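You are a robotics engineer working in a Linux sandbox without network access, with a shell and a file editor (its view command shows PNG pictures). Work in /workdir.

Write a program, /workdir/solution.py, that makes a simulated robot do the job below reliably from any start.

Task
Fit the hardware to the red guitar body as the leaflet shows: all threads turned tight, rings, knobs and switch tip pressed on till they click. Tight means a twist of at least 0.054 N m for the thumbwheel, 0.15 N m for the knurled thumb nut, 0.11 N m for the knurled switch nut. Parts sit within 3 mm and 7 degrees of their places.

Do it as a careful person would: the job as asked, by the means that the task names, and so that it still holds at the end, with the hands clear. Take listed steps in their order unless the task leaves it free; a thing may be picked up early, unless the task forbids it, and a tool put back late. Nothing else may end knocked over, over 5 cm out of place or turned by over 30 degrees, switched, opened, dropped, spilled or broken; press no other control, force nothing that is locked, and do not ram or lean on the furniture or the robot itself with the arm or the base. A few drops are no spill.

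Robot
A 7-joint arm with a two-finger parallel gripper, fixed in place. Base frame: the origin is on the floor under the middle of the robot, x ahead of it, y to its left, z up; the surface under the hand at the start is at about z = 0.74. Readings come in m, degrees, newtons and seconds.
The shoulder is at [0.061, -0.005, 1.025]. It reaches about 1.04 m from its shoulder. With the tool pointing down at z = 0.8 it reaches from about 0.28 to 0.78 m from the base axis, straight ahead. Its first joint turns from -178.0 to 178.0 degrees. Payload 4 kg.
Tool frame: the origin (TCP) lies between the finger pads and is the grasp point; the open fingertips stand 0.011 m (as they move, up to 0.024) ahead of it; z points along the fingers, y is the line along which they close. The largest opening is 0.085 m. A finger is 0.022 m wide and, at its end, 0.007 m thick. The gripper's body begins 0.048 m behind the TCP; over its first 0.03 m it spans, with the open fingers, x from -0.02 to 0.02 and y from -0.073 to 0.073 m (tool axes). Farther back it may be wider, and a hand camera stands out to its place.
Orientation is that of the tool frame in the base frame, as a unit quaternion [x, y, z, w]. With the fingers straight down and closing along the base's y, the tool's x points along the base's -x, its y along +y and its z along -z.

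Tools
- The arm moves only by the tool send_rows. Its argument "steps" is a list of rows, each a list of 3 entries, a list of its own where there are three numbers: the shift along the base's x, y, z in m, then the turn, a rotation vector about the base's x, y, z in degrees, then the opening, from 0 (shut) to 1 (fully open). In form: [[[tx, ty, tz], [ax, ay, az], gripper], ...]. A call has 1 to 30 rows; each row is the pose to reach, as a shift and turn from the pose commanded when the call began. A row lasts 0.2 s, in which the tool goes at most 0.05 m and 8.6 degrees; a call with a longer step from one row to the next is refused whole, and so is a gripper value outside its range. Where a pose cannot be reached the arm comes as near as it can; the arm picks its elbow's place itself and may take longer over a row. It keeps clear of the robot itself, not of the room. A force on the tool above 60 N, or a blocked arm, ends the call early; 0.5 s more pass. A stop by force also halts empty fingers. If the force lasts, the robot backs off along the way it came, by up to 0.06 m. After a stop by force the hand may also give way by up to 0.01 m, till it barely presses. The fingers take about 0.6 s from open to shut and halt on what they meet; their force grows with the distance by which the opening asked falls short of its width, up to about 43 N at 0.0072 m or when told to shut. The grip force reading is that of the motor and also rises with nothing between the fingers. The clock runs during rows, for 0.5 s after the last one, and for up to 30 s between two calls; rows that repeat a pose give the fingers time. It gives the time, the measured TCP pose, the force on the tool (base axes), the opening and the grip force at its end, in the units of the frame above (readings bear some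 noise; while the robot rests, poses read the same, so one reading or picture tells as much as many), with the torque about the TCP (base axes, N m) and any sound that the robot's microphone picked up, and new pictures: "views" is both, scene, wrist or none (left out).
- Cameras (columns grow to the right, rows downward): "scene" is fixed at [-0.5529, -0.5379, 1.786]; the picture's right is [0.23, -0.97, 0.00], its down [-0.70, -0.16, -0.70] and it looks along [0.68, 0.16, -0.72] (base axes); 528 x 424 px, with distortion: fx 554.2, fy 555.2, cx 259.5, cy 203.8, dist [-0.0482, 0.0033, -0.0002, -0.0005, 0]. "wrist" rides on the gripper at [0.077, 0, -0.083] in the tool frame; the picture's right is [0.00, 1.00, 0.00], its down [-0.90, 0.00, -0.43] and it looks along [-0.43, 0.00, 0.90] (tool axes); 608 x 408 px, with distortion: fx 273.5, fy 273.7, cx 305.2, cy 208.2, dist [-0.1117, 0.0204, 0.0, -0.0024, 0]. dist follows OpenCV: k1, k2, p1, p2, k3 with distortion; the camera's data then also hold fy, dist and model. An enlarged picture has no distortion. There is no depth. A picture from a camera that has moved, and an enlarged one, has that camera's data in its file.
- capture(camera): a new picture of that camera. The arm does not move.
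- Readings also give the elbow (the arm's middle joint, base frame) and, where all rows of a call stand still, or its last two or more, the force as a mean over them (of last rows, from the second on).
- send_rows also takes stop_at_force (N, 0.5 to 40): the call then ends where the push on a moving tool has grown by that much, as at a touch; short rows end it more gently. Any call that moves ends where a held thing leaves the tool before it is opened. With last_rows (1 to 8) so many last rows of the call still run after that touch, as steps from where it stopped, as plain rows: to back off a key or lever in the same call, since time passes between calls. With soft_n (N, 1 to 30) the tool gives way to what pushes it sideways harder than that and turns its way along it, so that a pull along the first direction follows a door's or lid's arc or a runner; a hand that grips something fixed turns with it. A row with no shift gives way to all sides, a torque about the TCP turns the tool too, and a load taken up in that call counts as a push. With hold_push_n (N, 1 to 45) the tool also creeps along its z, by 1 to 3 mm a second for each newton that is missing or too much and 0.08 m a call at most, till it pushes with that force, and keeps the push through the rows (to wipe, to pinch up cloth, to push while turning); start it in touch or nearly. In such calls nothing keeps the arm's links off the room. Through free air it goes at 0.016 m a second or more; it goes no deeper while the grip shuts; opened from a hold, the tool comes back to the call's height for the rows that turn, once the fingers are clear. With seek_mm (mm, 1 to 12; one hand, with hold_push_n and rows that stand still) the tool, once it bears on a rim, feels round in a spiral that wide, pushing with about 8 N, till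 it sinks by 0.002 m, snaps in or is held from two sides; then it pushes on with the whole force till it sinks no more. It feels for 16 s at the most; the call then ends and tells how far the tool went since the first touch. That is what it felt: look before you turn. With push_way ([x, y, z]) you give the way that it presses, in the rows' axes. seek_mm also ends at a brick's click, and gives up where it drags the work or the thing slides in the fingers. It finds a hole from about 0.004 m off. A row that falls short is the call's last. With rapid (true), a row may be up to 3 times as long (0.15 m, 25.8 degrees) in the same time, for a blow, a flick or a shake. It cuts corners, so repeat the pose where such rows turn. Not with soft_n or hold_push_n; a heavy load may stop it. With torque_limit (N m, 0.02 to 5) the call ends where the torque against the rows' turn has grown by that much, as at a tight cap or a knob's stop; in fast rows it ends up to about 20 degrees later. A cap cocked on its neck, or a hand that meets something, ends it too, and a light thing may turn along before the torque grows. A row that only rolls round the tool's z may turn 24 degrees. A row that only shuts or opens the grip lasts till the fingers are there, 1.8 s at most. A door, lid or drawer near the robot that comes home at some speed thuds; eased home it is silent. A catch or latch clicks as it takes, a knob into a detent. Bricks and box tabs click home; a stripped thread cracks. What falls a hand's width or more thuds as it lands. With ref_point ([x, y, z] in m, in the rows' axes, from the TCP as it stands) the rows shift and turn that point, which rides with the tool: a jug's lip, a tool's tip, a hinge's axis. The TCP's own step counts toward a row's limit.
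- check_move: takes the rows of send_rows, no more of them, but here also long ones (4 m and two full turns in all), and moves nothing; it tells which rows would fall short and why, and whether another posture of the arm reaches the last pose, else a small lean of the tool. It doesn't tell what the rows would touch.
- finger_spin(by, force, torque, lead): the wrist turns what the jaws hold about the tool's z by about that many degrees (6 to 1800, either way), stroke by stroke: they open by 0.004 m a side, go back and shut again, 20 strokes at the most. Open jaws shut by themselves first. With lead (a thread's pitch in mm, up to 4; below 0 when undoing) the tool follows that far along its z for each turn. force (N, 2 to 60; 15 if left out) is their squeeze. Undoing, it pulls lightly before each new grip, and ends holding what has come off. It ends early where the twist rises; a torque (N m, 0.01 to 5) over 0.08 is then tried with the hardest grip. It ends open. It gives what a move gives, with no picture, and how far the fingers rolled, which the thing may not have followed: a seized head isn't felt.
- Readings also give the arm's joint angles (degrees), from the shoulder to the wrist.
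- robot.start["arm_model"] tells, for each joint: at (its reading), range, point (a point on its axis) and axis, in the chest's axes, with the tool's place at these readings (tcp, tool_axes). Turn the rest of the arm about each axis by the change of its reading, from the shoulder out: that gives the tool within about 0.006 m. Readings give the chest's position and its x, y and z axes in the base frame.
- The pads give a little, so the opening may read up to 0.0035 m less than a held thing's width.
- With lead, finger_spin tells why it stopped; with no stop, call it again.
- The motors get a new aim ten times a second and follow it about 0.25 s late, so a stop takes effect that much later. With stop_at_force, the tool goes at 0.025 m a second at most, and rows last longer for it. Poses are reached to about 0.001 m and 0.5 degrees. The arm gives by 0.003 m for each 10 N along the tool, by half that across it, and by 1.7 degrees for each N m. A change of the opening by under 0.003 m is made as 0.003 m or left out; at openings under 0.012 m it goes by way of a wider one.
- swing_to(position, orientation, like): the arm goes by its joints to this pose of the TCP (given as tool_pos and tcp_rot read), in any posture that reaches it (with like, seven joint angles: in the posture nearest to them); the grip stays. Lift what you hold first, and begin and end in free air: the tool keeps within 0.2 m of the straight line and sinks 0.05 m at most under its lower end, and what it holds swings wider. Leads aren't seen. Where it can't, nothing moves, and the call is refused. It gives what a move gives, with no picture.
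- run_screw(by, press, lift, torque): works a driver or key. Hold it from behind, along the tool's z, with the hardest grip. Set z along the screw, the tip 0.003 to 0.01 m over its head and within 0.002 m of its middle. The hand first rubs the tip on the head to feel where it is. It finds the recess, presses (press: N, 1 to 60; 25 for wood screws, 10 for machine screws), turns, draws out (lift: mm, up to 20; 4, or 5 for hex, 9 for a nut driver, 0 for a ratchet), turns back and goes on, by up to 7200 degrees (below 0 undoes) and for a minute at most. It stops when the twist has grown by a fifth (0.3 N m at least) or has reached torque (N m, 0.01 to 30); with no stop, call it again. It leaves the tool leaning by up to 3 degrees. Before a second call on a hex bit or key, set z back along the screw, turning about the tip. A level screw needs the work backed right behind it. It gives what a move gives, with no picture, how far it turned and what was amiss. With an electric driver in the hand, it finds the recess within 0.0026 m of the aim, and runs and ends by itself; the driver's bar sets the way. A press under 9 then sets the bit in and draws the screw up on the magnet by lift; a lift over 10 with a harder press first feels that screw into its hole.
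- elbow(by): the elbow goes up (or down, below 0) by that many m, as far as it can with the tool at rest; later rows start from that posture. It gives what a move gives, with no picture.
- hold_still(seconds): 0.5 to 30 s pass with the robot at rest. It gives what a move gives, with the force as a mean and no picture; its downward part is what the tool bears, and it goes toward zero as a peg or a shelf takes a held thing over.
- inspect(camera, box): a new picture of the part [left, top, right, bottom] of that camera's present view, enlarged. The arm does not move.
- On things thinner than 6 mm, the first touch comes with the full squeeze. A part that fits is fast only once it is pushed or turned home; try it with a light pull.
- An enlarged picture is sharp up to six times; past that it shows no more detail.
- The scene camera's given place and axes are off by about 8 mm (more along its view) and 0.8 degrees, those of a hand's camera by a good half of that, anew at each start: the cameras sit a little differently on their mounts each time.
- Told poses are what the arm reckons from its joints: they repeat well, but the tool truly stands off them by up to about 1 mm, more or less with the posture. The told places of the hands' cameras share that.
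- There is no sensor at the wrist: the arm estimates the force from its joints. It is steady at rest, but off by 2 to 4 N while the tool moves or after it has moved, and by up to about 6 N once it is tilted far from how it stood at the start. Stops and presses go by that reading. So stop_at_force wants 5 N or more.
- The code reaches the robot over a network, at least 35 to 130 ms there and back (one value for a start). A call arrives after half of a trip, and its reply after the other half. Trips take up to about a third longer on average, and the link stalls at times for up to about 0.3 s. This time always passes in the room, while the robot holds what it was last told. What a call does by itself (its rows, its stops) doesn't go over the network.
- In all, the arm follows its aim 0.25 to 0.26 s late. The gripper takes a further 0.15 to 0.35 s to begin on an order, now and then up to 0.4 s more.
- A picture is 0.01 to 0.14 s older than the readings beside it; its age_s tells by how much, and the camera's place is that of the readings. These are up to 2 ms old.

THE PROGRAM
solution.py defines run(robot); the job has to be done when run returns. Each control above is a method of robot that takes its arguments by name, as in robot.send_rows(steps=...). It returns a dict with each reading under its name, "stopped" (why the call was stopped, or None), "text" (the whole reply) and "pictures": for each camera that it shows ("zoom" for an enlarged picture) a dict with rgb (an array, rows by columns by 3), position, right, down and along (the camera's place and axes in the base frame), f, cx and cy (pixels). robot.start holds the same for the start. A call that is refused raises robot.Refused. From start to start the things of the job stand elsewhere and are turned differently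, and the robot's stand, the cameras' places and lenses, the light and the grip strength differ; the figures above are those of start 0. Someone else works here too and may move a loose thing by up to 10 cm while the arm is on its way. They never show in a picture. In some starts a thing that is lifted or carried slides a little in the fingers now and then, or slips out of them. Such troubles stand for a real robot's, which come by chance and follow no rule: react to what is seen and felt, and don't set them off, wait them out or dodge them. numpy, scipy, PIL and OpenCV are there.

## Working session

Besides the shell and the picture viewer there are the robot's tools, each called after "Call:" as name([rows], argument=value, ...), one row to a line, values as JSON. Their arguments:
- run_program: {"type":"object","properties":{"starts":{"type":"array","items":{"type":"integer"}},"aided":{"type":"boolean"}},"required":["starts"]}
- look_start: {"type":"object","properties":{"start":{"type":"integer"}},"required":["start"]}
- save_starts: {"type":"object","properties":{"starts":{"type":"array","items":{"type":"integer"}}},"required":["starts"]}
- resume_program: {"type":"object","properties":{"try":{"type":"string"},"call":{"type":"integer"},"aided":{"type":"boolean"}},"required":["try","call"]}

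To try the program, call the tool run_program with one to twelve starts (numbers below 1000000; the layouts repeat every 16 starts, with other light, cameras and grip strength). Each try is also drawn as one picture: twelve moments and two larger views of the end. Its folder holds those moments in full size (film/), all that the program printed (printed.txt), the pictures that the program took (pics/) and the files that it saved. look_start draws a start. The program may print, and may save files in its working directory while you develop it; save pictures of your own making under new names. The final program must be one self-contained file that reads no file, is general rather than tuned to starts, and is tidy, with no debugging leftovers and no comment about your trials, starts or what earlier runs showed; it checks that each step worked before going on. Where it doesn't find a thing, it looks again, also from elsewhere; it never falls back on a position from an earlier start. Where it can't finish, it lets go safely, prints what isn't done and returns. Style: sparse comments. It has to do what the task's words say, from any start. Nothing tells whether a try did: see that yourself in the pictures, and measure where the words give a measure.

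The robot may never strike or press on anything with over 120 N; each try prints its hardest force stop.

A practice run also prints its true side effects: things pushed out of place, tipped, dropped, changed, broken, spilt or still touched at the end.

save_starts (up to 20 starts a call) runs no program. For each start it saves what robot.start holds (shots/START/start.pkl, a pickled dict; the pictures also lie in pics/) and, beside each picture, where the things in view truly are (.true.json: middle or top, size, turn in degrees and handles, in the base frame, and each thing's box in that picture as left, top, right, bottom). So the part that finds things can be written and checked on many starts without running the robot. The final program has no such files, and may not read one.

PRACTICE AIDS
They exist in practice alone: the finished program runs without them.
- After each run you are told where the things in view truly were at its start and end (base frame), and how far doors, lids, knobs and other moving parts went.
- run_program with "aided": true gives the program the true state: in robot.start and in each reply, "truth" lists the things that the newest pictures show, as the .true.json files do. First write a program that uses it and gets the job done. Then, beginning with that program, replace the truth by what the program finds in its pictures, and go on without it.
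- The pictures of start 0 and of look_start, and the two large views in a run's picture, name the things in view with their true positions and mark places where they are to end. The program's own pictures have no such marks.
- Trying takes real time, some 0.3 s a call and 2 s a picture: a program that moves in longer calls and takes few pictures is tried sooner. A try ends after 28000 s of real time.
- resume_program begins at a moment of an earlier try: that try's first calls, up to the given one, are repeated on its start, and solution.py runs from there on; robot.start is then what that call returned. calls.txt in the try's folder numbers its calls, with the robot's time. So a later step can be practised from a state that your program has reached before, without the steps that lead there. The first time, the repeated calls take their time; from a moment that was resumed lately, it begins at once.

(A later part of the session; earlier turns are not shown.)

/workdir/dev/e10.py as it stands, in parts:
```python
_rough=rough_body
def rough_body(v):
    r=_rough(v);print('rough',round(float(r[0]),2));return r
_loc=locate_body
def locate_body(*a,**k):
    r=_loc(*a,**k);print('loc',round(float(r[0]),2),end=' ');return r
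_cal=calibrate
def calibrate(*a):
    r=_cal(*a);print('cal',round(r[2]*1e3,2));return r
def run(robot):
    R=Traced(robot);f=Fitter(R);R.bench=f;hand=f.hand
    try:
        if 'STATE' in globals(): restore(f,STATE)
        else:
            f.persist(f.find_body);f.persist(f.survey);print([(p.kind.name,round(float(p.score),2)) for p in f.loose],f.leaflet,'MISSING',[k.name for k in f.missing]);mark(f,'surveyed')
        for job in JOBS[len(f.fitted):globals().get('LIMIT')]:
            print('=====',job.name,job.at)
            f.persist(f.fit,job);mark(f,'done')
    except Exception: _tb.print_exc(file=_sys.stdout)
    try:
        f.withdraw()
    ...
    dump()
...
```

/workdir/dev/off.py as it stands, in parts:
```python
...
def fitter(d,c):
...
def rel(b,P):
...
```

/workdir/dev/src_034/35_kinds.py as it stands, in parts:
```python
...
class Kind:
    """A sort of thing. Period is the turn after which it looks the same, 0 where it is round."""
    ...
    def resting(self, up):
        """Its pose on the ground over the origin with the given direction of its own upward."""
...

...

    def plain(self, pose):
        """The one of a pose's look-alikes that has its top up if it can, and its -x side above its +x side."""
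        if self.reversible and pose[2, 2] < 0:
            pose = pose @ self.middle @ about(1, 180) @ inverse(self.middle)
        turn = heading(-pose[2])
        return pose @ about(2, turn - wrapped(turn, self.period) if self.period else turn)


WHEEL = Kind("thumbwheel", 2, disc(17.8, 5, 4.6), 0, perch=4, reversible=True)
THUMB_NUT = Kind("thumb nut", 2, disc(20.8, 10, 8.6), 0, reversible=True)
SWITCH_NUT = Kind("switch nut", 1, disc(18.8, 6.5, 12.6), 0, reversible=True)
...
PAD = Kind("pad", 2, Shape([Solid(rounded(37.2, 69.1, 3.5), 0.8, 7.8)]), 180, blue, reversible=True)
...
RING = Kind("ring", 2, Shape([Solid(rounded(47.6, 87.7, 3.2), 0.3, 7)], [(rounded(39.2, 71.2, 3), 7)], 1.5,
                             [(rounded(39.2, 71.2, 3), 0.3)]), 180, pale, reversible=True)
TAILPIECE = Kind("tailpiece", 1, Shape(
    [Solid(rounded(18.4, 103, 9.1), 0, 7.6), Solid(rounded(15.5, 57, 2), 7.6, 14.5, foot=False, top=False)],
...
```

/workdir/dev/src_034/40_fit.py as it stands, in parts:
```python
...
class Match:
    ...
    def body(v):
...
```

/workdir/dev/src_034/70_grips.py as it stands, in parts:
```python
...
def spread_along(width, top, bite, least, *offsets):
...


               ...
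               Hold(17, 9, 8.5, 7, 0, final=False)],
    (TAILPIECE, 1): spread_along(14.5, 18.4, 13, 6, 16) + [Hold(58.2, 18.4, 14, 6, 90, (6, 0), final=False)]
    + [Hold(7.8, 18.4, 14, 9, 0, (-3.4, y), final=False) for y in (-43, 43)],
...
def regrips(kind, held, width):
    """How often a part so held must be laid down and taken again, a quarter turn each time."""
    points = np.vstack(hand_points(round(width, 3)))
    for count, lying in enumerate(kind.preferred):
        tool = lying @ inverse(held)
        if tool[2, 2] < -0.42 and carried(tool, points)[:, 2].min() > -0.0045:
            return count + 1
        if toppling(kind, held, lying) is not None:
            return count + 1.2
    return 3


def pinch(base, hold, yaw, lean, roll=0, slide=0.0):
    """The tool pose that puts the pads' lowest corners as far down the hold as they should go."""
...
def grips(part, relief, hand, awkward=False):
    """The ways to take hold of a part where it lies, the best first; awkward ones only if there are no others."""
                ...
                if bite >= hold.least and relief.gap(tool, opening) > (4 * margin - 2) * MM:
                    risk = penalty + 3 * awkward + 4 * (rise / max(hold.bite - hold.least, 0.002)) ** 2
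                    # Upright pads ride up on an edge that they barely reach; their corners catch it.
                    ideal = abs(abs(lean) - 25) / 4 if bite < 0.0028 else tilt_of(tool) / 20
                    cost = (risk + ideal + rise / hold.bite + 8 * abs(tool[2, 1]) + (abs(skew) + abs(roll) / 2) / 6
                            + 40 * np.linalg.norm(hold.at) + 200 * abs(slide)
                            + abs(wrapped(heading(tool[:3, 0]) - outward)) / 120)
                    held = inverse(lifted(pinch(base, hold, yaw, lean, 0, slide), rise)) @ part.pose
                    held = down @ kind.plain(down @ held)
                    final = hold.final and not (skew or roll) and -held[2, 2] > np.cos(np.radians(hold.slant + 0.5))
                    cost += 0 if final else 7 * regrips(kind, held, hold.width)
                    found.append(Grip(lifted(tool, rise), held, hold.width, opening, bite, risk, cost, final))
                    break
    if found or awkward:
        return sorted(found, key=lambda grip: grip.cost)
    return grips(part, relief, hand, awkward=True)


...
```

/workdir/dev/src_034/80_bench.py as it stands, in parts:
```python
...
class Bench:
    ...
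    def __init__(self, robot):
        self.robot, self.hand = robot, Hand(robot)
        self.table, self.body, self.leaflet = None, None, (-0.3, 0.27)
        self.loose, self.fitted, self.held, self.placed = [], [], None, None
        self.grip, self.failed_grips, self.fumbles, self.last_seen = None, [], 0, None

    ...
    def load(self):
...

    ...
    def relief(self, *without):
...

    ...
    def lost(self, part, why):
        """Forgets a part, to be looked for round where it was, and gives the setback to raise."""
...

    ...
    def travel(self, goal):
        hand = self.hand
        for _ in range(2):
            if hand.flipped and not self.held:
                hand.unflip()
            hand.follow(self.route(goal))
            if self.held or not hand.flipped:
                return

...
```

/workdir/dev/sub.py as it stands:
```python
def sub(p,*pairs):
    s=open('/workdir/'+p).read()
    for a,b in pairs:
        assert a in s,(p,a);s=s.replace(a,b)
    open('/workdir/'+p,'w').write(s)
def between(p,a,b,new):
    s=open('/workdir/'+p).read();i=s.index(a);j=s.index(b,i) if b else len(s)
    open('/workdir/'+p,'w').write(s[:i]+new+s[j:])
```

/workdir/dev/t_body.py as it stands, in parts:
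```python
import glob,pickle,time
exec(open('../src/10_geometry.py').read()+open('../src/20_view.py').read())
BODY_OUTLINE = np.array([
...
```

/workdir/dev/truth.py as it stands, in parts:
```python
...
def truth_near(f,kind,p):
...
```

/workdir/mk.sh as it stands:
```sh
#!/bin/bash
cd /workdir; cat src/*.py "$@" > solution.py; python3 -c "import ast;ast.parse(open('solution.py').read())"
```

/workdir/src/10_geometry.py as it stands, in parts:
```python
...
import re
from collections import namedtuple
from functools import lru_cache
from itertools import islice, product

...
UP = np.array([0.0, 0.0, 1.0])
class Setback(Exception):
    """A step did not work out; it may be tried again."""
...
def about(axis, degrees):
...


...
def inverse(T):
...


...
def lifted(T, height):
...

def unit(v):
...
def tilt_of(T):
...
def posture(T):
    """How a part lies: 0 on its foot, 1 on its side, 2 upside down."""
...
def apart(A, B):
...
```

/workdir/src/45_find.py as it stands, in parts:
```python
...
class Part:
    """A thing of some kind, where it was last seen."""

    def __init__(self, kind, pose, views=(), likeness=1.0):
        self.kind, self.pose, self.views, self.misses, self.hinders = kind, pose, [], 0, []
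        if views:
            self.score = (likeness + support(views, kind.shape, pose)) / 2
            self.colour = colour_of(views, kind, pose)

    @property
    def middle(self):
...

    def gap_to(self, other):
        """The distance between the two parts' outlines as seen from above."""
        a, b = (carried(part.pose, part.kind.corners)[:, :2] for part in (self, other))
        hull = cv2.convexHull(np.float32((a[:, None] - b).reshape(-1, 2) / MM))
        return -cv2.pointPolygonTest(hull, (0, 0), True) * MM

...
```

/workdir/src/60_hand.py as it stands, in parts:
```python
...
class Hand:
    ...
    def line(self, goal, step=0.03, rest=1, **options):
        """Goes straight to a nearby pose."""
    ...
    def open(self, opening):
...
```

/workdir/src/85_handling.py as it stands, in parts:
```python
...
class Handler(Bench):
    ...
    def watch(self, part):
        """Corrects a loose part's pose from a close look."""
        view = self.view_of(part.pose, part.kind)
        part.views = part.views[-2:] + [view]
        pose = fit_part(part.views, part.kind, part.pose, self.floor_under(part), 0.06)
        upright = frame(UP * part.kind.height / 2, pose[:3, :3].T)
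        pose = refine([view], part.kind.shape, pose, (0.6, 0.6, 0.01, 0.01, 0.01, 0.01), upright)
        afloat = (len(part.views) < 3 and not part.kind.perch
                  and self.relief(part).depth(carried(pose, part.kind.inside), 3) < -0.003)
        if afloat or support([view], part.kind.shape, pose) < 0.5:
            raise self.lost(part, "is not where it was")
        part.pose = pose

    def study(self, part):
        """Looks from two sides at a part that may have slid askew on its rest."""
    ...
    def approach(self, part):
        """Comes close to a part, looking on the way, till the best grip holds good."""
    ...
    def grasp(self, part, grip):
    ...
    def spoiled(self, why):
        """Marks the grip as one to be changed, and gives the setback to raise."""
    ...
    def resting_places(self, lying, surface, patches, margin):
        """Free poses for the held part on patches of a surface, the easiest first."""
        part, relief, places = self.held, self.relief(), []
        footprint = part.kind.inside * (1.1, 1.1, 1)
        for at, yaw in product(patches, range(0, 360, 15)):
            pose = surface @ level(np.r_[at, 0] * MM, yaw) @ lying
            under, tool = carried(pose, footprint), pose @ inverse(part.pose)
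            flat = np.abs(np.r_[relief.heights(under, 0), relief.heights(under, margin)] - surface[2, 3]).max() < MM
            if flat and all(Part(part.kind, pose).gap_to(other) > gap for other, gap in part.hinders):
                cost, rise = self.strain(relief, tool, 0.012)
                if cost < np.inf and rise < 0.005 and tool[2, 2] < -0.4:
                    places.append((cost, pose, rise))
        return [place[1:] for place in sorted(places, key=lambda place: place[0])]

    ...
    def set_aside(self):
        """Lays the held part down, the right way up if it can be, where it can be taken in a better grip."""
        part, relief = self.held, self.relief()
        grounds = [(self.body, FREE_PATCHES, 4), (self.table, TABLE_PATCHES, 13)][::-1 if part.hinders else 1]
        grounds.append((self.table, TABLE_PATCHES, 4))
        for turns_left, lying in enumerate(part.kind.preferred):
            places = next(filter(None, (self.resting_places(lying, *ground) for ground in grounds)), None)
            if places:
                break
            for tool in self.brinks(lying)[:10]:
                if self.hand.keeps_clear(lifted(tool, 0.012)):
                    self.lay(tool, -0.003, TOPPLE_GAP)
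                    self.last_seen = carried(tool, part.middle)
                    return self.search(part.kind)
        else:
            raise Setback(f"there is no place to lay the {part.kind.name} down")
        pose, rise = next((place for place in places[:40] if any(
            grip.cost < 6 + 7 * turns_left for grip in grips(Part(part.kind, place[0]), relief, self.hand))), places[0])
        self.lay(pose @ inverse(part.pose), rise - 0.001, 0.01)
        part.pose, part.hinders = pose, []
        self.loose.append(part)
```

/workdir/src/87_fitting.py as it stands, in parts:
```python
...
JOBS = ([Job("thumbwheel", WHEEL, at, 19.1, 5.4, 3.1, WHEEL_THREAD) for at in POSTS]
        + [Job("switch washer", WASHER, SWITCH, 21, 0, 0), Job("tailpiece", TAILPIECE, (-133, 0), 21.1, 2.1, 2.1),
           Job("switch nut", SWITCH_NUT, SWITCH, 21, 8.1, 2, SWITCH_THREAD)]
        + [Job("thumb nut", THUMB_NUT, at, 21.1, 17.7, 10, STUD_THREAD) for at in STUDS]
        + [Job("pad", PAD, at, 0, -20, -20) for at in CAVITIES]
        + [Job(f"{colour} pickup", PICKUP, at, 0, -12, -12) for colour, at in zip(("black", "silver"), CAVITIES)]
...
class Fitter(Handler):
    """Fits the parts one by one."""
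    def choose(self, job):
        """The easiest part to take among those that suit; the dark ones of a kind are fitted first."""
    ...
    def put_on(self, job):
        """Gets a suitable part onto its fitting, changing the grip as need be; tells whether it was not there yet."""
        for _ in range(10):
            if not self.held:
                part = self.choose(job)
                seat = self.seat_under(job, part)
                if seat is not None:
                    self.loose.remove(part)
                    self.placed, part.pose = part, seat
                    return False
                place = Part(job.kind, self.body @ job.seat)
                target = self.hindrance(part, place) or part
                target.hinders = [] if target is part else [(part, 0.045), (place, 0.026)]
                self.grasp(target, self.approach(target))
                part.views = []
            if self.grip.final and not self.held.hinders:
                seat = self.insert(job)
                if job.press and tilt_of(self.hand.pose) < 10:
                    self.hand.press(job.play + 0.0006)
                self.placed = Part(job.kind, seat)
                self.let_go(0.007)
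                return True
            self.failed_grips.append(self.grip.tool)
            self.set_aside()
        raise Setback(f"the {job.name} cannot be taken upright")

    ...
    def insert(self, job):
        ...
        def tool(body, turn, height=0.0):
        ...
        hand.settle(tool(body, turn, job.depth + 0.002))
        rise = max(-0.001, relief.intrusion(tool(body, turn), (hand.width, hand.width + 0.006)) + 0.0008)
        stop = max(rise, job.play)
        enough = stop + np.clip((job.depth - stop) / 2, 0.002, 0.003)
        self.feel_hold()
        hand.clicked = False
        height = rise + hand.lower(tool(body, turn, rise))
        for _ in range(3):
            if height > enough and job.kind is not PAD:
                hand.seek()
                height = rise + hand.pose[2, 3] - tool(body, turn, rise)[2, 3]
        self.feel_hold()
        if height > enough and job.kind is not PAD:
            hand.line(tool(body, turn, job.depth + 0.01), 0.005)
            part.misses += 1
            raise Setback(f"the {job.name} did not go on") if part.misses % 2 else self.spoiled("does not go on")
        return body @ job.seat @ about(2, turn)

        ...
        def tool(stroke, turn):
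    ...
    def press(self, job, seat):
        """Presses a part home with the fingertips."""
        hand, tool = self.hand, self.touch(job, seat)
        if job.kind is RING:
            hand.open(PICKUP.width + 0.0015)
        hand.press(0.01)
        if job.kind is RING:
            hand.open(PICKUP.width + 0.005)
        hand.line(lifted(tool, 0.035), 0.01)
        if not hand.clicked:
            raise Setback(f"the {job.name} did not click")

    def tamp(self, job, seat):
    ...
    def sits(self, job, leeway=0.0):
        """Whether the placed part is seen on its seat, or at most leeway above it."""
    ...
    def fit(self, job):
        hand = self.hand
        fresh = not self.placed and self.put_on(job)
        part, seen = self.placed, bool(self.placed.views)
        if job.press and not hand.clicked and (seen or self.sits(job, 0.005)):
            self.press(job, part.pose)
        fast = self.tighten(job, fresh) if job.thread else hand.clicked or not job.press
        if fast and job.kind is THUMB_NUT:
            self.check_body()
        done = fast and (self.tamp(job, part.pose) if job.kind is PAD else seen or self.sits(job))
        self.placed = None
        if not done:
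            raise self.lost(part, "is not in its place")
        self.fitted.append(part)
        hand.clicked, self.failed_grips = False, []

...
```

```bash
cd /workdir && cp -r src dev/src_036 && python3 - <<'E'
exec(open('dev/sub.py').read())
sub('src/10_geometry.py',("from collections import namedtuple\n","from collections import namedtuple\nfrom copy import copy\n"))
sub('src/35_kinds.py',
('''    def plain(self, pose):
        """The one of a pose's look-alikes that has its top up if it can, and its -x side above its +x side."""
        if self.reversible and pose[2, 2] < 0:
            pose = pose @ self.middle @ about(1, 180) @ inverse(self.middle)
''','''    def turned_over(self, pose):
        return pose @ self.middle @ about(1, 180) @ inverse(self.middle)

    def plain(self, pose, top=UP):
        """The one of a pose's look-alikes that faces toward top if it can, and has its -x side above its +x side."""
        if self.reversible and pose[:3, 2] @ top < 0:
            pose = self.turned_over(pose)
'''),
('''TAILPIECE = Kind(''','''# A ring is turned over by being stood askew on one end, from where it falls.
RING.preferred[1:2] = [RING.resting(unit(np.array([0, end, 0.36]))) for end in (-1, 1)]
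TAILPIECE = Kind('''))
sub('src/45_find.py',
('''    """A thing of some kind, where it was last seen."""
''','''    """A thing of some kind, where it was last seen; sided where its two like faces have been told apart."""
'''),
("self.views, self.misses, self.hinders = kind, pose, [], 0, []","self.views, self.misses, self.hinders, self.sided = kind, pose, [], 0, [], False"),
('''    def gap_to(self, other):''','''    def at(self, pose):
        twin = copy(self)
        twin.pose = pose
        return twin

    def note_upside_down(self):
        self.pose, self.sided = self.kind.turned_over(self.pose), True

    def gap_to(self, other):'''))
sub('src/70_grips.py',
('''    (TAILPIECE, 1): spread''','''    (RING, 2): spread_along(48, 7, 6, 3, 24),
    (TAILPIECE, 1): spread'''),
('''                    held = down @ kind.plain(down @ held)
''','''                    held = down @ kind.plain(down @ held, (down @ held)[:3, 2] if part.sided else UP)
'''),
('''    return 3


def pinch''','''    return len(kind.preferred)


def pinch'''))
sub('src/85_handling.py',
('''        part.pose = pose

    def study''','''        part.pose = part.kind.plain(pose, part.pose[:3, 2])

    def study'''),
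("all(Part(part.kind, pose).gap_to(other)","all(part.at(pose).gap_to(other)"),
("grips(Part(part.kind, place[0]), relief","grips(part.at(place[0]), relief"))
sub('src/87_fitting.py',
('''                if seat is not None:
                    self.loose.remove(part)
                    self.placed, part.pose = part, seat
                    return False
''','''                if seat is not None:
                    self.returns += 1
                    if self.returns % 3 or not job.play:
                        self.loose.remove(part)
                        self.placed, part.pose = part, seat
                        return False
                    if job.kind.reversible:
                        part.note_upside_down()
'''),
('''        if height > enough and job.kind is not PAD:
            hand.line(tool(body, turn, job.depth + 0.01), 0.005)
            part.misses += 1
            raise Setback(f"the {job.name} did not go on") if part.misses % 2 else self.spoiled("does not go on")
        return body @ job.seat @ about(2, turn)
''','''        slid_through = job.thread and height < 0.3 * job.play
        if job.kind is PAD or height < enough and not slid_through:
            return body @ job.seat @ about(2, turn)
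        hand.line(tool(body, turn, job.depth + 0.01), 0.005, stop_at_force=15 * slid_through or None)
        if slid_through:
            part.note_upside_down()
            raise self.spoiled("does not catch its thread, so it is upside down")
        part.misses += 1
        raise Setback(f"the {job.name} did not go on") if part.misses % 2 else self.spoiled("does not go on")
'''.replace(", stop_at_force=15 * slid_through or None","")),
('''        hand.line(lifted(tool, 0.035), 0.01)
        if not hand.clicked:
            raise Setback(f"the {job.name} did not click")
''','''        hand.line(lifted(tool, 0.035), 0.01)
'''),
('''            raise self.lost(part, "is not in its place")''','''            raise self.lost(part, "is not in its place" if fast else "is not fast")'''),
("hand.clicked, self.failed_grips = False, []","hand.clicked, self.failed_grips, self.returns = False, [], 0"))
sub('src/80_bench.py',
("self.grip, self.failed_grips, self.fumbles, self.last_seen = None, [], 0, None","self.grip, self.failed_grips, self.fumbles, self.returns, self.last_seen = None, [], 0, 0, None"))
E
cat dev/t_post.py; sed -n 1,60p dev/off.py; dev/q.sh 036_start51 325,345p
```

```text
exec(open('/workdir/dev/off.py').read())
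K={k.name:k for k in KINDS+RESTS}
class R_: pass
S=pickle.load(open(sorted(glob.glob('/workdir/runs/021_start0/state_*.pkl'))[0],'rb'))
r=R_();r.start=pickle.load(open('/workdir/shots/0/start.pkl','rb'))
for kind,i in [(k,1) for k in (WHEEL,THUMB_NUT,SWITCH_NUT,KNOB,PAD,PICKUP,TIP,BRIDGE)]+[(KNOB,2),(PICKUP,2),(TIP,0)]:
  for yaw in (0,100):
    f=Fitter(r);f.body,f.leaflet=S['body'],S['leaflet'];out=[];t=time.time()
    p=Part(kind,kind.plain(f.table@level([-.33,.05,0],yaw)@kind.postures[i]))
    for n in range(5):
        G=grips(p,f.relief(),f.hand)
        if not G: out.append('NONE');break
        g=G[0];out.append(f'p{posture(p.pose)} t{tilt_of(g.tool):.0f} c{g.cost:.1f} b{g.bite*1e3:.1f}')
        if g.final:break
        f.held=Part(kind,g.held);f.grip=g;f.hand.reply=dict(f.hand.reply,grip_width=g.width)
        for k,l in enumerate(kind.preferred):
            pl=f.resting_places(l)
            if pl:break
        if not pl: out.append('NOPLACE');break
        pose,rise=next((q for q in pl if any(g.cost<6+7*k for g in grips(Part(kind,q[0]),f.relief(),f.hand))),pl[0])
        out.append(f'[lay t{tilt_of(pose@inverse(g.held)):.0f} rise{rise*1e3:.1f}]');p=Part(kind,kind.plain(pose));f.held=None
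    print(kind.name,yaw,f'{time.time()-t:.0f}s',' '.join(out))
import glob,pickle,time,sys,os
exec(''.join(open(f).read() for f in sorted(glob.glob('/workdir/src/*.py'))))
np.set_printoptions(precision=2,suppress=True,linewidth=170)
class Lazy(dict):
    def __missing__(e,k):
        if k!='view': raise KeyError(k)
        p=dict(e['pic'])
        if 'jpg' in p: p['rgb']=cv2.imdecode(np.frombuffer(p['jpg'],np.uint8),1)
        return View(p,e['camera'],e['tool'],e['opening'])
def loadrun(d):
    D=pickle.load(open(d+'/log.pkl','rb'));D['log']=[Lazy(e) for e in D['log']]
    return D
def survey_dir(s): return sorted(d for n in('008','009','010') for d in glob.glob(f'/workdir/runs/{n}_start{s}'))[-1]
def sheet(ims,cols,out,sc=1):
    H=max(i.shape[0] for i in ims);W=max(i.shape[1] for i in ims);rows=(len(ims)+cols-1)//cols
    o=np.zeros((H*rows,W*cols,3),np.uint8)
    for k,i in enumerate(ims): o[k//cols*H:k//cols*H+i.shape[0],k%cols*W:k%cols*W+i.shape[1]]=np.clip(i,0,255)
    if sc!=1: o=cv2.resize(o,None,fx=sc,fy=sc,interpolation=cv2.INTER_AREA)
    cv2.imwrite(out,o[:,:,::-1])
def overlay(view,items,colour=(0,255,0)):
    im=np.ascontiguousarray(view.rgb).copy()
    for shape,pose in items:
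        p,_=shape.edges(carried(inverse(pose),view.camera[:3,3]));uv=view.project(carried(pose,p))
        for u in uv[view.shows(uv)]: cv2.circle(im,tuple(int(a) for a in np.round(u*16)),10,colour,-1,cv2.LINE_AA,4)
    return im
class FakeRobot:
    Refused=KeyError
    def __init__(s,S):
        s.start=dict(S['reply']);s.start['arm_model']=S['arm_model'];s.start['pictures']=dict(wrist=dict(S['lens'],rgb=np.zeros((408,608,3),np.uint8)))
    def check_move(s,**k): return dict(text='')
def parts_of(S):
    K={k.name:k for k in KINDS+RESTS}
    def mk(n,P,c,s):
        p=Part(K[n],P,[]);p.colour,p.score=c,s;return p
    return [[mk(*a) for a in S['parts'][g]] for g in('loose','fitted','held')]
def fitter(d,c):
    S=pickle.load(open(f'/workdir/runs/{d}/state_{c}.pkl','rb'));f=Fitter(FakeRobot(S))
    f.body,f.table,f.hand.mount,f.leaflet,f.hand.order=S['body'],S['table'],S['mount'],S['leaflet'],S['order']
    f.loose,f.fitted,held=parts_of(S);f.held=held[0] if held else None
    return f
def put(f,T,w=None):
    f.hand.reply['tool_pos']=T[:3,3].tolist();f.hand.reply['tcp_rot']=Rotation.from_matrix(T[:3,:3]).as_quat().tolist()
    if w is not None: f.hand.reply['grip_width']=w
def rel(b,P):
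    Q=inverse(b)@P;return f"{(Q[:3,3]*1e3).round(1)} z{Q[:3,2]} y{Q[:3,1]}"
Setback: the ring did not click.
 [796] sits True [-0.5 0.4 1.2] rot[-0.1 0.1 -0.8] sup 0.84
 [801] press travel 10.0
```

```bash
cd /workdir && python3 - <<'E'
exec(open('dev/sub.py').read())
sub('src/87_fitting.py',
('''        if job.press and not hand.clicked and (seen or self.sits(job, 0.005)):
            self.press(job, part.pose)
''','''        for _ in range(2):
            if job.press and not hand.clicked and (seen or self.sits(job, 0.005)):
                self.press(job, part.pose)
'''))
E
sed -n 320,345p runs/036_start51/printed.txt | cut -c1-150
cat > dev/t_flip.py <<'E'
exec(open('/workdir/dev/off.py').read())
import re
def states(d): return sorted(int(re.findall(r'state_(\d+)',p)[0]) for p in glob.glob(f'/workdir/runs/{d}/state_*.pkl'))
d=sys.argv[1]
for j in (0,1,4,5,6,11,12):
    f=fitter(d,states(d)[j]);job=JOBS[j];kind=job.kind;out=[];t=time.time()
    f.loose.remove(next(p for p in f.loose if p.kind is kind))
    p=Part(kind,f.body@job.seat);p.note_upside_down()
    for n in range(6):
        G=grips(p,f.relief(),f.hand)
        if not G: out.append('NONE');break
        g=G[0];out.append(f'p{posture(p.pose)} t{tilt_of(g.tool):.0f} c{g.cost:.1f} b{g.bite*1e3:.1f}')
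        if g.final:break
        p.pose=g.held;f.held=p;f.grip=g;f.hand.reply=dict(f.hand.reply,grip_width=g.width)
        f.lay=lambda tool,h,gap:out.append(f'[lay t{tilt_of(tool):.0f} rise{h*1e3+1:.1f} {rel(f.table,tool@p.pose)}]')
        f.set_aside();f.loose.remove(p);f.held=None;p.pose=kind.plain(p.pose,p.pose[:3,2])
    print(kind.name,f'{time.time()-t:.0f}s','\n    '.join(out))
E
timeout 550 python3 dev/t_flip.py 034_start34
```

```text
   #767 send  p[44.5 -0.4 22. ] F[ 1.3 -3.5 11.2] w48.0 j=46,3  
 [770] sits True [-0.5  0.   1.7] rot[-0.3 -0.  -0. ] sup 0.97
   #774 send stop_a=7 p[43.6 -0.2 30.2] F[-0.1  0.4  0.8] w43.2 j=49,4 row 24: touch 
 [775] press travel 10.0
   #776 send  p[42.2  0.1 30.5] F[ 0.5  3.6 10.6] w40.3 j=48,3  
   #777 send  p[42.1  0.1 30.6] F[-0.3  4.8 14.4] w40.6 j=48,3  
   #778 send  p[42.3  0.  30.4] F[-0.1  4.  19.3] w40.3 j=48,3  
   #779 send  p[42.2  0.1 30.3] F[-0.6  5.2 22.3] w40.3 j=48,3  
   #780 send  p[42.2  0.1 30.3] F[-1.2  6.4 26.2] w40.3 j=48,3  
   #781 send  p[41.9  0.1 30.1] F[-1.   6.1 31.9] w40.6 j=47,3  
   #782 send  p[42.2  0.1 29.6] F[-1.3  7.1 34.7] w40.6 j=47,3  
   #783 send  p[42.2  0.1 29.5] F[-1.   8.  38.5] w41.3 j=47,2  
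   #784 send  p[42.1  0.1 29.3] F[-1.6  7.8 41.6] w41.3 j=47,2  
   #785 send  p[42.1  0.1 29.2] F[-1.   8.  45.9] w41.6 j=46,2  
   #786 send  p[42.   0.  29.1] F[ 0.   7.2 49.3] w41.6 j=46,2  
   #787 send  p[42.2 -0.2 29.5] F[ 1.9  1.  26. ] w41.6 j=46,3  
   #788 send  p[42.4 -0.5 29.8] F[ 3.7 -3.  13.2] w41.3 j=47,3  
Setback: the ring did not click.
loc 0.95  [795] check_body [0. 0. 0.] rot[0. 0. 0.] seen [(0.95, '[-0.5 -0.3  9.4] rot[ 0.2 -1.  -0.2]')]
 [796] sits True [-0.5  0.4  1.2] rot[-0.1  0.1 -0.8] sup 0.84
   #800 send stop_a=7 p[44.1  0.3 30.2] F[0.8 0.1 2. ] w43.5 j=49,4 row 23: touch 
 [801] press travel 10.0
   #802 send  p[44.2  0.2 31.2] F[-0.1  1.4 10.8] w38.1 j=49,4  
   #803 send  p[44.2  0.3 31. ] F[ 0.   3.1 16.3] w38.4 j=49,4  
   #804 send  p[44.   0.4 30.9] F[-0.6  4.3 20.1] w38.7 j=49,4  
   #805 send  p[44.1  0.5 30.8] F[-1.3  5.2 23.6] w38.7 j=48,4  
thumbwheel 2s p2 t60 c17.6 b3.5
    [lay t30 rise3.9 [12.8 77.2 54.9] z[ 0.87 -0.5   0.  ] y[ 0.5   0.87 -0.  ]]
    p1 t64 c10.9 b16.3
    [lay t26 rise4.0 [15. 76. 46.] z[-0. -0.  1.] y[ 1. -0. -0.]]
    p0 t0 c0.6 b4.6
thumbwheel 2s p2 t60 c17.8 b3.5
    [lay t30 rise3.9 [12.8 77.2 54.9] z[ 0.87 -0.5  -0.  ] y[ 0.5   0.87 -0.  ]]
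    p1 t64 c10.9 b16.3
    [lay t26 rise4.0 [15. 76. 46.] z[-0. -0.  1.] y[ 1. -0. -0.]]
    p0 t0 c0.6 b4.6
switch nut 2s p2 t60 c17.4 b5.0
    [lay t30 rise3.4 [-107.2  103.5   55.4] z[ 0.87 -0.5  -0.  ] y[0.5  0.87 0.  ]]
    p1 t54 c10.5 b16.4
    [lay t36 rise4.4 [-182.4    3.9   46. ] z[ 0. -0.  1.] y[0.71 0.71 0.  ]]
    p0 t0 c0.0 b5.5
thumb nut 2s p2 t54 c18.4 b6.7
    [lay t36 rise3.5 [12.1 78.4 56.4] z[ 0.71 -0.71 -0.  ] y[0.71 0.71 0.  ]]
    p1 t46 c10.0 b19.3
    [lay t44 rise3.4 [-182.4    3.9   46. ] z[ 0. -0.  1.] y[0.26 0.97 0.  ]]
    p0 t0 c0.0 b7.5
thumb nut 2s p2 t54 c19.0 b6.7
    [lay t36 rise3.5 [ 9.9 79.4 56.4] z[ 0.71 -0.7  -0.  ] y[0.7  0.71 0.  ]]
    p1 t46 c10.0 b19.3
    [lay t44 rise3.4 [-184.2    4.2   46. ] z[-0. -0.  1.] y[0.26 0.97 0.  ]]
    p0 t0 c0.0 b7.5
ring 11s p2 t0 c28.0 b6.0
    [lay t0 rise0.0 [-105.9  101.5   53. ] z[ 0.  0. -1.] y[ 0.71 -0.7   0.  ]]
    p2 t46 c24.6 b6.0
    [lay t64 rise0.0 [-180.8    4.9   87.2] z[-0.81 -0.47  0.34] y[0.29 0.17 0.94]]
    NONE
ring 11s p2 t0 c28.1 b6.0
    [lay t0 rise0.0 [-105.9  101.5   53. ] z[ 0.  0. -1.] y[ 0.71 -0.7   0.  ]]
    p2 t46 c24.6 b6.0
    [lay t64 rise0.0 [-180.8    4.9   87.2] z[-0.81 -0.47  0.34] y[0.29 0.17 0.94]]
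    NONE
```

```bash
cd /workdir && python3 - <<'E'
import pickle
m={}
for s,mode in zip((0,1,2,3,4,5,8),(0,1,2,0,1,2,0)):
    m[round(pickle.load(open(f'shots/{s}/start.pkl','rb'))['tool_pos'][0],3)]=mode
print(m)
open('dev/e17.py','w').write(f'''MODES={m}
PATIENCE=1900
_survey=Fitter.survey;_all=list(JOBS)
def _sv(s,*a):
    _survey(s,*a)
    if a: return
    mode=MODES[min(MODES,key=lambda x:abs(x-s.robot.start['tool_pos'][0]))];print('MODE',mode)
    JOBS[:]=[_all[i] for i in [(0,1),(2,3,4,5),(7,9,11)][mode]]
Fitter.survey=_sv
_fit=Fitter.fit;DONE=set()
def _f(s,job):
    if job.kind in(WHEEL,SWITCH_NUT,THUMB_NUT,RING) and job not in DONE:
        DONE.add(job);part=s.choose(job);s.grasp(part,s.approach(part));part.note_upside_down();s.spoiled('');print('DECLARED')
        s.others=[p for p in s.loose if p.kind is job.kind]
    _fit(s,job)
Fitter.fit=_f
_choose=Fitter.choose
def _ch(s,job):
    p=_choose(s,job);mine=[q for q in s.loose if q.kind is job.kind and q not in getattr(s,'others',[])]
    p=mine[0] if mine and job in DONE else p
    print('  CHOSEN',posture(p.pose),p.sided);return p
Fitter.choose=_ch
_watch=Fitter.watch
def _w(s,part):
    try: _watch(s,part)
    finally: print('   truth',posture(part.pose),truth_near(s,part.kind,part.middle))
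Fitter.watch=_w
''')
E
./mk.sh dev/devtools.py dev/truth.py dev/e17.py dev/e10.py
```

```text
{0.487: 0, 0.505: 1, 0.455: 2, 0.049: 0, 0.408: 1, 0.41: 2, 0.497: 0}
```

Call:
run_program(starts=[0,1,2,3,4,5,8], aided=true)

```text
start 0: the program ran to its end; ended at 779 s after 370 calls; force stops 0; side effects: none; picture: runs/037_start0/film.png
truly, at the start (base frame, m): pickup pad middle [0.151, -0.432, 0.744], turned -133.0 degrees; silver pickup middle [0.024, -0.487, 0.751], turned 65.0 degrees; pickup pad middle [0.521, -0.099, 0.744], turned -130.0 degrees; black pickup middle [0.56, 0.051, 0.751], turned -163.0 degrees; guitar bridge middle [0.711, -0.276, 0.747], turned -122.0 degrees; tailpiece middle [0.798, -0.285, 0.747], turned 29.0 degrees; switch washer middle [0.162, -0.609, 0.746], turned -128.0 degrees; pickguard middle [0.286, -0.637, 0.749], turned -135.0 degrees; pickup ring middle [0.194, -0.532, 0.743], turned 26.0 degrees; pickup ring middle [0.595, -0.164, 0.743], turned -128.0 degrees; thumbwheel middle [0.614, -0.08, 0.747], turned -138.0 degrees; knurled thumb nut middle [0.707, -0.124, 0.745], turned -99.0 degrees; thumbwheel middle [0.655, -0.041, 0.744], turned -141.0 degrees; knurled thumb nut middle [0.526, -0.008, 0.745], turned -150.0 degrees; gold knob middle [0.104, -0.554, 0.747], turned -91.0 degrees; gold knob middle [0.71, -0.208, 0.747], turned -126.0 degrees
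truly, at the end (base frame, m): pickup pad middle [0.151, -0.432, 0.744], turned -133.0 degrees; silver pickup middle [0.024, -0.487, 0.751], turned 65.0 degrees; pickup pad middle [0.521, -0.099, 0.744], turned -130.0 degrees; black pickup middle [0.56, 0.051, 0.751], turned -163.0 degrees; guitar bridge middle [0.711, -0.276, 0.747], turned -122.0 degrees; tailpiece middle [0.798, -0.285, 0.747], turned 29.0 degrees; switch washer middle [0.162, -0.609, 0.746], turned -128.0 degrees; pickguard middle [0.286, -0.637, 0.749], turned -135.0 degrees; pickup ring middle [0.194, -0.532, 0.743], turned 26.0 degrees; pickup ring middle [0.595, -0.164, 0.743], turned -128.0 degrees; thumbwheel middle [0.428, -0.259, 0.792], turned -123.0 degrees; knurled thumb nut middle [0.707, -0.124, 0.745], turned -99.0 degrees; thumbwheel middle [0.48, -0.312, 0.792], turned 144.0 degrees; knurled thumb nut middle [0.526, -0.008, 0.745], turned -150.0 degrees; gold knob middle [0.104, -0.554, 0.747], turned -91.0 degrees; gold knob middle [0.71, -0.208, 0.747], turned -126.0 degrees
                                                                                                                                                                                                                                                                                                                                                                                                                                                                                                                                                                                                                                                                                                                                                                                                                                                                                                                                                                                                                                                                                                                                                                                                                                                                                                                                                                    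                                                                                                                                                                                                                                                                                                                                                                                                                                                                                                                                                                                                                                                                                                                                                                                                                                                                                                                                                                                                                                                                                                                                                                                                                      
FITTED 2

start 1: the program ran to its end; ended at 1022 s after 451 calls; force stops 0; side effects: none; picture: runs/037_start1/film.png
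truly, at the start (base frame, m): pickup pad middle [0.525, -0.259, 0.744], turned -121.0 degrees; silver pickup middle [0.48, -0.343, 0.751], turned -74.0 degrees; pickup pad middle [0.432, 0.246, 0.744], turned -103.0 degrees; black pickup middle [0.439, 0.342, 0.751], turned -87.0 degrees; guitar bridge middle [0.781, 0.284, 0.747], turned -38.0 degrees; tailpiece middle [0.702, 0.321, 0.747], turned -179.0 degrees; switch washer middle [0.589, -0.342, 0.749], turned -90.0 degrees; pickguard middle [0.703, -0.298, 0.749], turned -90.0 degrees; pickup ring middle [0.646, -0.407, 0.745], turned 76.0 degrees; pickup ring middle [0.62, 0.258, 0.743], turned -116.0 degrees; thumbwheel middle [0.529, 0.33, 0.751], turned -90.0 degrees; knurled thumb nut middle [0.635, 0.355, 0.745], turned -35.0 degrees; thumbwheel middle [0.529, 0.38, 0.751], turned -90.0 degrees; knurled thumb nut middle [0.383, 0.191, 0.745], turned 98.0 degrees; gold knob middle [0.405, -0.421, 0.747], turned -155.0 degrees; gold knob middle [0.803, 0.371, 0.747], turned 88.0 degrees
truly, at the end (base frame, m): pickup pad middle [0.525, -0.259, 0.744], turned -121.0 degrees; silver pickup middle [0.48, -0.343, 0.751], turned -74.0 degrees; pickup pad middle [0.432, 0.246, 0.744], turned -103.0 degrees; black pickup middle [0.439, 0.342, 0.751], turned -87.0 degrees; guitar bridge middle [0.781, 0.284, 0.747], turned -38.0 degrees; tailpiece middle [0.573, 0.112, 0.795], turned 90.0 degrees; switch washer middle [0.666, -0.151, 0.787], turned -74.0 degrees; pickguard middle [0.703, -0.298, 0.749], turned -90.0 degrees; pickup ring middle [0.646, -0.407, 0.745], turned 76.0 degrees; pickup ring middle [0.62, 0.258, 0.743], turned -116.0 degrees; thumbwheel middle [0.529, 0.33, 0.751], turned -90.0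 degrees; knurled thumb nut middle [0.615, 0.112, 0.801], turned -139.0 degrees; thumbwheel middle [0.529, 0.38, 0.751], turned -90.0 degrees; knurled thumb nut middle [0.383, 0.191, 0.745], turned 98.0 degrees; gold knob middle [0.405, -0.421, 0.747], turned -155.0 degrees; gold knob middle [0.803, 0.371, 0.747], turned 88.0 degrees
                                                                                                                                                                                                                                                                                                                                                                                                                                                                                                                                                                                                                                                                                                                                                                                                                                                                                                                                                                                                                                                                                                                                                                                                                                                                                                                                                                                                                                                                                                                                                                                                                                                                                                                                                                                                                                                                                                                                                                                                                                                                                                                                                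                                                                                                                                                                                                                                                                                                                                                                                                                                          
FITTED 4

start 2: the program ran to its end; ended at 744 s after 434 calls; force stops 3, the hardest at 60 N; side effects: none; picture: runs/037_start2/film.png
truly, at the start (base frame, m): pickup pad middle [0.077, -0.535, 0.744], turned 135.0 degrees; silver pickup middle [0.355, -0.71, 0.751], turned -147.0 degrees; pickup pad middle [0.489, -0.066, 0.744], turned -130.0 degrees; black pickup middle [0.539, -0.014, 0.751], turned 35.0 degrees; guitar bridge middle [0.698, -0.162, 0.747], turned -121.0 degrees; tailpiece middle [0.817, -0.29, 0.747], turned 110.0 degrees; switch washer middle [0.175, -0.588, 0.749], turned -135.0 degrees; pickguard middle [0.286, -0.637, 0.749], turned -135.0 degrees; pickup ring middle [0.233, -0.557, 0.743], turned -49.0 degrees; pickup ring middle [0.588, -0.151, 0.743], turned 35.0 degrees; thumbwheel middle [0.614, -0.078, 0.748], turned -130.0 degrees; knurled thumb nut middle [0.638, 0.032, 0.745], turned -76.0 degrees; thumbwheel middle [0.643, -0.035, 0.751], turned -135.0 degrees; knurled thumb nut middle [0.583, 0.023, 0.745], turned -24.0 degrees; gold knob middle [0.217, -0.719, 0.747], turned 60.0 degrees; gold knob middle [0.747, -0.249, 0.747], turned -177.0 degrees
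truly, at the end (base frame, m): pickup pad middle [0.077, -0.535, 0.744], turned 135.0 degrees; silver pickup middle [0.355, -0.71, 0.751], turned -147.0 degrees; black pickup middle [0.423, -0.319, 0.785], turned 45.0 degrees; guitar bridge middle [0.698, -0.162, 0.747], turned -121.0 degrees; tailpiece middle [0.817, -0.29, 0.747], turned 110.0 degrees; switch washer middle [0.175, -0.588, 0.749], turned -135.0 degrees; pickguard middle [0.286, -0.637, 0.749], turned -135.0 degrees; pickup ring middle [0.423, -0.318, 0.79], turned -135.0 degrees; pickup ring middle [0.588, -0.151, 0.743], turned 35.0 degrees; thumbwheel middle [0.614, -0.078, 0.748], turned -130.0 degrees; knurled thumb nut middle [0.638, 0.032, 0.745], turned -76.0 degrees; thumbwheel middle [0.643, -0.035, 0.751], turned -135.0 degrees; knurled thumb nut middle [0.583, 0.023, 0.745], turned -24.0 degrees; gold knob middle [0.217, -0.719, 0.747], turned 60.0 degrees; gold knob middle [0.747, -0.249, 0.747], turned -177.0 degrees; black knob middle [0.108, -0.44, 0.747], turned -104.0 degrees
                                                                                                                                                                                                                                                                                                                                                                                                                                                                                                                                                                                                                                                                                                                                                                                                                                                                                                                                                                                                                                                                                                                                                                                                                                                                                                                                                                       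                                                                                                                                                                                                                                                                                                                                                                                                                                                                                                                                                                                                                                                                                                                                                                                                                                                                                                                                                                                                                                                                                                                                                                                                                   
FITTED 3

start 3: the program ran to its end; ended at 1380 s after 692 calls; force stops 0; side effects: none; picture: runs/037_start3/film.png
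truly, at the start (base frame, m): pickup pad middle [0.038, -0.496, 0.744], turned -142.0 degrees; silver pickup middle [0.002, -0.571, 0.751], turned -138.0 degrees; pickup pad middle [0.432, -0.126, 0.744], turned -120.0 degrees; black pickup middle [0.502, -0.199, 0.751], turned -116.0 degrees; guitar bridge middle [0.531, -0.009, 0.747], turned 55.0 degrees; tailpiece middle [0.695, -0.263, 0.747], turned -163.0 degrees; switch washer middle [0.104, -0.658, 0.749], turned -135.0 degrees; pickguard middle [0.208, -0.692, 0.749], turned -130.0 degrees; pickup ring middle [0.145, -0.577, 0.743], turned -141.0 degrees; pickup ring middle [0.699, -0.393, 0.743], turned 37.0 degrees; thumbwheel middle [0.537, -0.141, 0.751], turned -135.0 degrees; knurled thumb nut middle [0.628, -0.213, 0.745], turned -71.0 degrees; thumbwheel middle [0.572, -0.105, 0.751], turned -135.0 degrees; knurled thumb nut middle [0.507, -0.093, 0.745], turned -141.0 degrees; gold knob middle [0.262, -0.805, 0.747], turned -119.0 degrees; gold knob middle [0.645, -0.153, 0.747], turned -148.0 degrees
truly, at the end (base frame, m): pickup pad middle [0.038, -0.496, 0.744], turned -142.0 degrees; silver pickup middle [0.002, -0.571, 0.751], turned -138.0 degrees; pickup pad middle [0.432, -0.126, 0.744], turned -120.0 degrees; black pickup middle [0.502, -0.199, 0.751], turned -116.0 degrees; guitar bridge middle [0.531, -0.009, 0.747], turned 55.0 degrees; tailpiece middle [0.695, -0.263, 0.747], turned -163.0 degrees; switch washer middle [0.104, -0.658, 0.749], turned -135.0 degrees; pickguard middle [0.208, -0.692, 0.749], turned -130.0 degrees; pickup ring middle [0.145, -0.577, 0.743], turned -141.0 degrees; pickup ring middle [0.699, -0.393, 0.743], turned 37.0 degrees; thumbwheel middle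 [0.357, -0.33, 0.792], turned -127.0 degrees; knurled thumb nut middle [0.628, -0.213, 0.745], turned -71.0 degrees; thumbwheel middle [0.409, -0.383, 0.792], turned -155.0 degrees; knurled thumb nut middle [0.507, -0.093, 0.745], turned -141.0 degrees; gold knob middle [0.262, -0.805, 0.747], turned -119.0 degrees; gold knob middle [0.645, -0.153, 0.747], turned -148.0 degrees
                                                                                                                                                                                                                                                                                                                                                                                                                                                                                                                                                                                                                                                                                                                                                                                                                                                                                                                                                                                                                                                                                                                                                                                                                                                                                                                                                                                                                                                                                                                                                                                                                                                                                                                                                                                                                                                                                                                                                                                                                                                                                                  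                                                                                                                                                                                                                                                                                                                                                                                                                                                                                        
FITTED 2

start 4: the program ran to its end; ended at 1935 s after 791 calls; force stops 0; side effects: none; picture: runs/037_start4/film.png
truly, at the start (base frame, m): pickup pad middle [0.422, -0.417, 0.744], turned 178.0 degrees; silver pickup middle [0.748, -0.551, 0.751], turned -81.0 degrees; pickup pad middle [0.348, 0.105, 0.744], turned 29.0 degrees; black pickup middle [0.409, 0.244, 0.751], turned 111.0 degrees; guitar bridge middle [0.787, 0.209, 0.747], turned 66.0 degrees; tailpiece middle [0.636, 0.203, 0.747], turned 66.0 degrees; switch washer middle [0.556, -0.511, 0.746], turned -94.0 degrees; pickguard middle [0.653, -0.446, 0.749], turned -88.0 degrees; pickup ring middle [0.507, -0.535, 0.745], turned 60.0 degrees; pickup ring middle [0.445, 0.127, 0.743], turned 145.0 degrees; thumbwheel middle [0.493, 0.184, 0.744], turned -95.0 degrees; knurled thumb nut middle [0.559, 0.108, 0.745], turned 10.0 degrees; thumbwheel middle [0.509, 0.227, 0.744], turned -81.0 degrees; knurled thumb nut middle [0.66, 0.275, 0.745], turned -115.0 degrees; gold knob middle [0.382, -0.501, 0.747], turned 127.0 degrees; gold knob middle [0.626, 0.117, 0.747], turned 166.0 degrees
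truly, at the end (base frame, m): pickup pad middle [0.422, -0.417, 0.744], turned 178.0 degrees; silver pickup middle [0.748, -0.551, 0.751], turned -81.0 degrees; pickup pad middle [0.348, 0.105, 0.744], turned 29.0 degrees; black pickup middle [0.409, 0.244, 0.751], turned 111.0 degrees; guitar bridge middle [0.787, 0.209, 0.747], turned 66.0 degrees; tailpiece middle [0.524, -0.038, 0.796], turned 90.0 degrees; switch washer middle [0.591, -0.183, 0.791], turned 80.0 degrees; pickguard middle [0.653, -0.446, 0.749], turned -88.0 degrees; pickup ring middle [0.507, -0.413, 0.743], turned 90.0 degrees; pickup ring middle [0.445, 0.127, 0.743], turned 145.0 degrees; thumbwheel middle [0.493, 0.184, 0.744], turned -95.0 degrees; knurled thumb nut middle [0.559, 0.108, 0.745], turned 10.0 degrees; thumbwheel middle [0.509, 0.227, 0.744], turned -81.0 degrees; knurled thumb nut middle [0.66, 0.275, 0.745], turned -115.0 degrees; gold knob middle [0.382, -0.501, 0.747], turned 127.0 degrees; gold knob middle [0.626, 0.117, 0.747], turned 166.0 degrees
                                                                                                                                                                                                                                                                                                                                                                                                                                                                                                                                                                                                                                                                                                                                                                                                                                                                                                                                                                                                                                                                                                                                                                                                                                                                                                                                                                                      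                                                                                                                                                                                                                                                                                                                                                                                                                                                                                                                                                                                                                                                                                                                                                                                                                                                                                                                                                                                                                                                                                                                                                                                                    
FITTED 2

start 5: the program ran to its end; ended at 990 s after 590 calls; force stops 2, the hardest at 60 N; side effects: none; picture: runs/037_start5/film.png
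truly, at the start (base frame, m): pickup pad middle [0.022, -0.655, 0.744], turned 1.0 degrees; silver pickup middle [0.076, -0.575, 0.751], turned -174.0 degrees; pickup pad middle [0.703, -0.121, 0.744], turned -108.0 degrees; black pickup middle [0.534, -0.016, 0.751], turned 0.0 degrees; guitar bridge middle [0.6, -0.273, 0.747], turned -141.0 degrees; tailpiece middle [0.709, -0.224, 0.747], turned -51.0 degrees; switch washer middle [0.139, -0.623, 0.749], turned -135.0 degrees; pickguard middle [0.251, -0.673, 0.749], turned -135.0 degrees; pickup ring middle [0.182, -0.573, 0.743], turned -135.0 degrees; pickup ring middle [0.529, -0.185, 0.743], turned -136.0 degrees; thumbwheel middle [0.58, -0.121, 0.744], turned -132.0 degrees; knurled thumb nut middle [0.489, -0.083, 0.745], turned 79.0 degrees; thumbwheel middle [0.634, -0.096, 0.745], turned -145.0 degrees; knurled thumb nut middle [0.652, -0.165, 0.745], turned 141.0 degrees; gold knob middle [0.312, -0.762, 0.747], turned 154.0 degrees; gold knob middle [0.755, -0.318, 0.747], turned 102.0 degrees
truly, at the end (base frame, m): pickup pad middle [0.022, -0.655, 0.744], turned 1.0 degrees; silver pickup middle [0.076, -0.575, 0.751], turned -174.0 degrees; black pickup middle [0.388, -0.353, 0.785], turned 45.0 degrees; guitar bridge middle [0.6, -0.273, 0.747], turned -141.0 degrees; tailpiece middle [0.709, -0.224, 0.747], turned -51.0 degrees; switch washer middle [0.139, -0.623, 0.749], turned -135.0 degrees; pickguard middle [0.251, -0.673, 0.749], turned -135.0 degrees; pickup ring middle [0.388, -0.354, 0.79], turned 45.0 degrees; pickup ring middle [0.529, -0.185, 0.743], turned -136.0 degrees; thumbwheel middle [0.58, -0.121, 0.744], turned -132.0 degrees; knurled thumb nut middle [0.489,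 -0.083, 0.745], turned 79.0 degrees; thumbwheel middle [0.634, -0.096, 0.745], turned -145.0 degrees; knurled thumb nut middle [0.652, -0.165, 0.745], turned 141.0 degrees; gold knob middle [0.312, -0.762, 0.747], turned 154.0 degrees; gold knob middle [0.755, -0.318, 0.747], turned 102.0 degrees; black knob middle [0.078, -0.424, 0.747], turned 51.0 degrees
                                                                                                                                                                                                                                                                                                                                                                                                                                                                                                                                                                                                                                                                                                                                                                                                                                                                                                                                                                                                                                                                                                                                                                                                                                                                                                                                                                                                                                                                                                                                                                                                                                                                                                                                                                                                                                                                                                                                                                                                                                                                                                                      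                                                                                                                                                                                                                                                                                                                                                                                                                                                                    
FITTED 3

start 8: the program ran to its end; ended at 1058 s after 518 calls; force stops 0; side effects: none; picture: runs/037_start8/film.png
truly, at the start (base frame, m): pickup pad middle [0.006, -0.52, 0.744], turned -135.0 degrees; silver pickup middle [-0.034, -0.6, 0.751], turned -16.0 degrees; pickup pad middle [0.38, -0.166, 0.744], turned -159.0 degrees; black pickup middle [0.439, -0.076, 0.751], turned -94.0 degrees; guitar bridge middle [0.681, -0.402, 0.747], turned -51.0 degrees; tailpiece middle [0.643, -0.289, 0.747], turned 146.0 degrees; switch washer middle [0.069, -0.694, 0.749], turned -135.0 degrees; pickguard middle [0.18, -0.743, 0.749], turned -135.0 degrees; pickup ring middle [0.079, -0.602, 0.743], turned 145.0 degrees; pickup ring middle [0.488, -0.273, 0.743], turned 41.0 degrees; thumbwheel middle [0.501, -0.176, 0.751], turned -135.0 degrees; knurled thumb nut middle [0.577, -0.342, 0.745], turned -90.0 degrees; thumbwheel middle [0.56, -0.168, 0.745], turned -125.0 degrees; knurled thumb nut middle [0.235, -0.233, 0.745], turned 77.0 degrees; gold knob middle [0.157, -0.668, 0.747], turned 139.0 degrees; gold knob middle [0.617, -0.184, 0.747], turned 174.0 degrees
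truly, at the end (base frame, m): pickup pad middle [0.006, -0.52, 0.744], turned -135.0 degrees; silver pickup middle [-0.034, -0.6, 0.751], turned -16.0 degrees; pickup pad middle [0.38, -0.166, 0.744], turned -159.0 degrees; black pickup middle [0.439, -0.076, 0.751], turned -94.0 degrees; guitar bridge middle [0.681, -0.402, 0.747], turned -51.0 degrees; tailpiece middle [0.643, -0.289, 0.747], turned 146.0 degrees; switch washer middle [0.069, -0.694, 0.749], turned -135.0 degrees; pickguard middle [0.18, -0.743, 0.749], turned -135.0 degrees; pickup ring middle [0.079, -0.602, 0.743], turned 145.0 degrees; pickup ring middle [0.488, -0.273, 0.743], turned 41.0 degrees; thumbwheel middle [0.322, -0.366, 0.792], turned 128.0 degrees; knurled thumb nut middle [0.577, -0.342, 0.745], turned -90.0 degrees; thumbwheel middle [0.374, -0.419, 0.792], turned 72.0 degrees; knurled thumb nut middle [0.235, -0.233, 0.745], turned 77.0 degrees; gold knob middle [0.157, -0.668, 0.747], turned 139.0 degrees; gold knob middle [0.617, -0.184, 0.747], turned 174.0 degrees
                                                                                                                                                                                                                                                                                                                                                                                                                                                                                                                                                                                                                                                                                                                                                                                                                                                                                                                                                                                                                                                                                                                                                                                                                                                                                                                                                                          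                                                                                                                                                                                                                                                                                                                                                                                                                                                                                                                                                                                                                                                                                                                                                                                                                                                                                                                                                                                                                                                                                                                                                                                                                
FITTED 2
```

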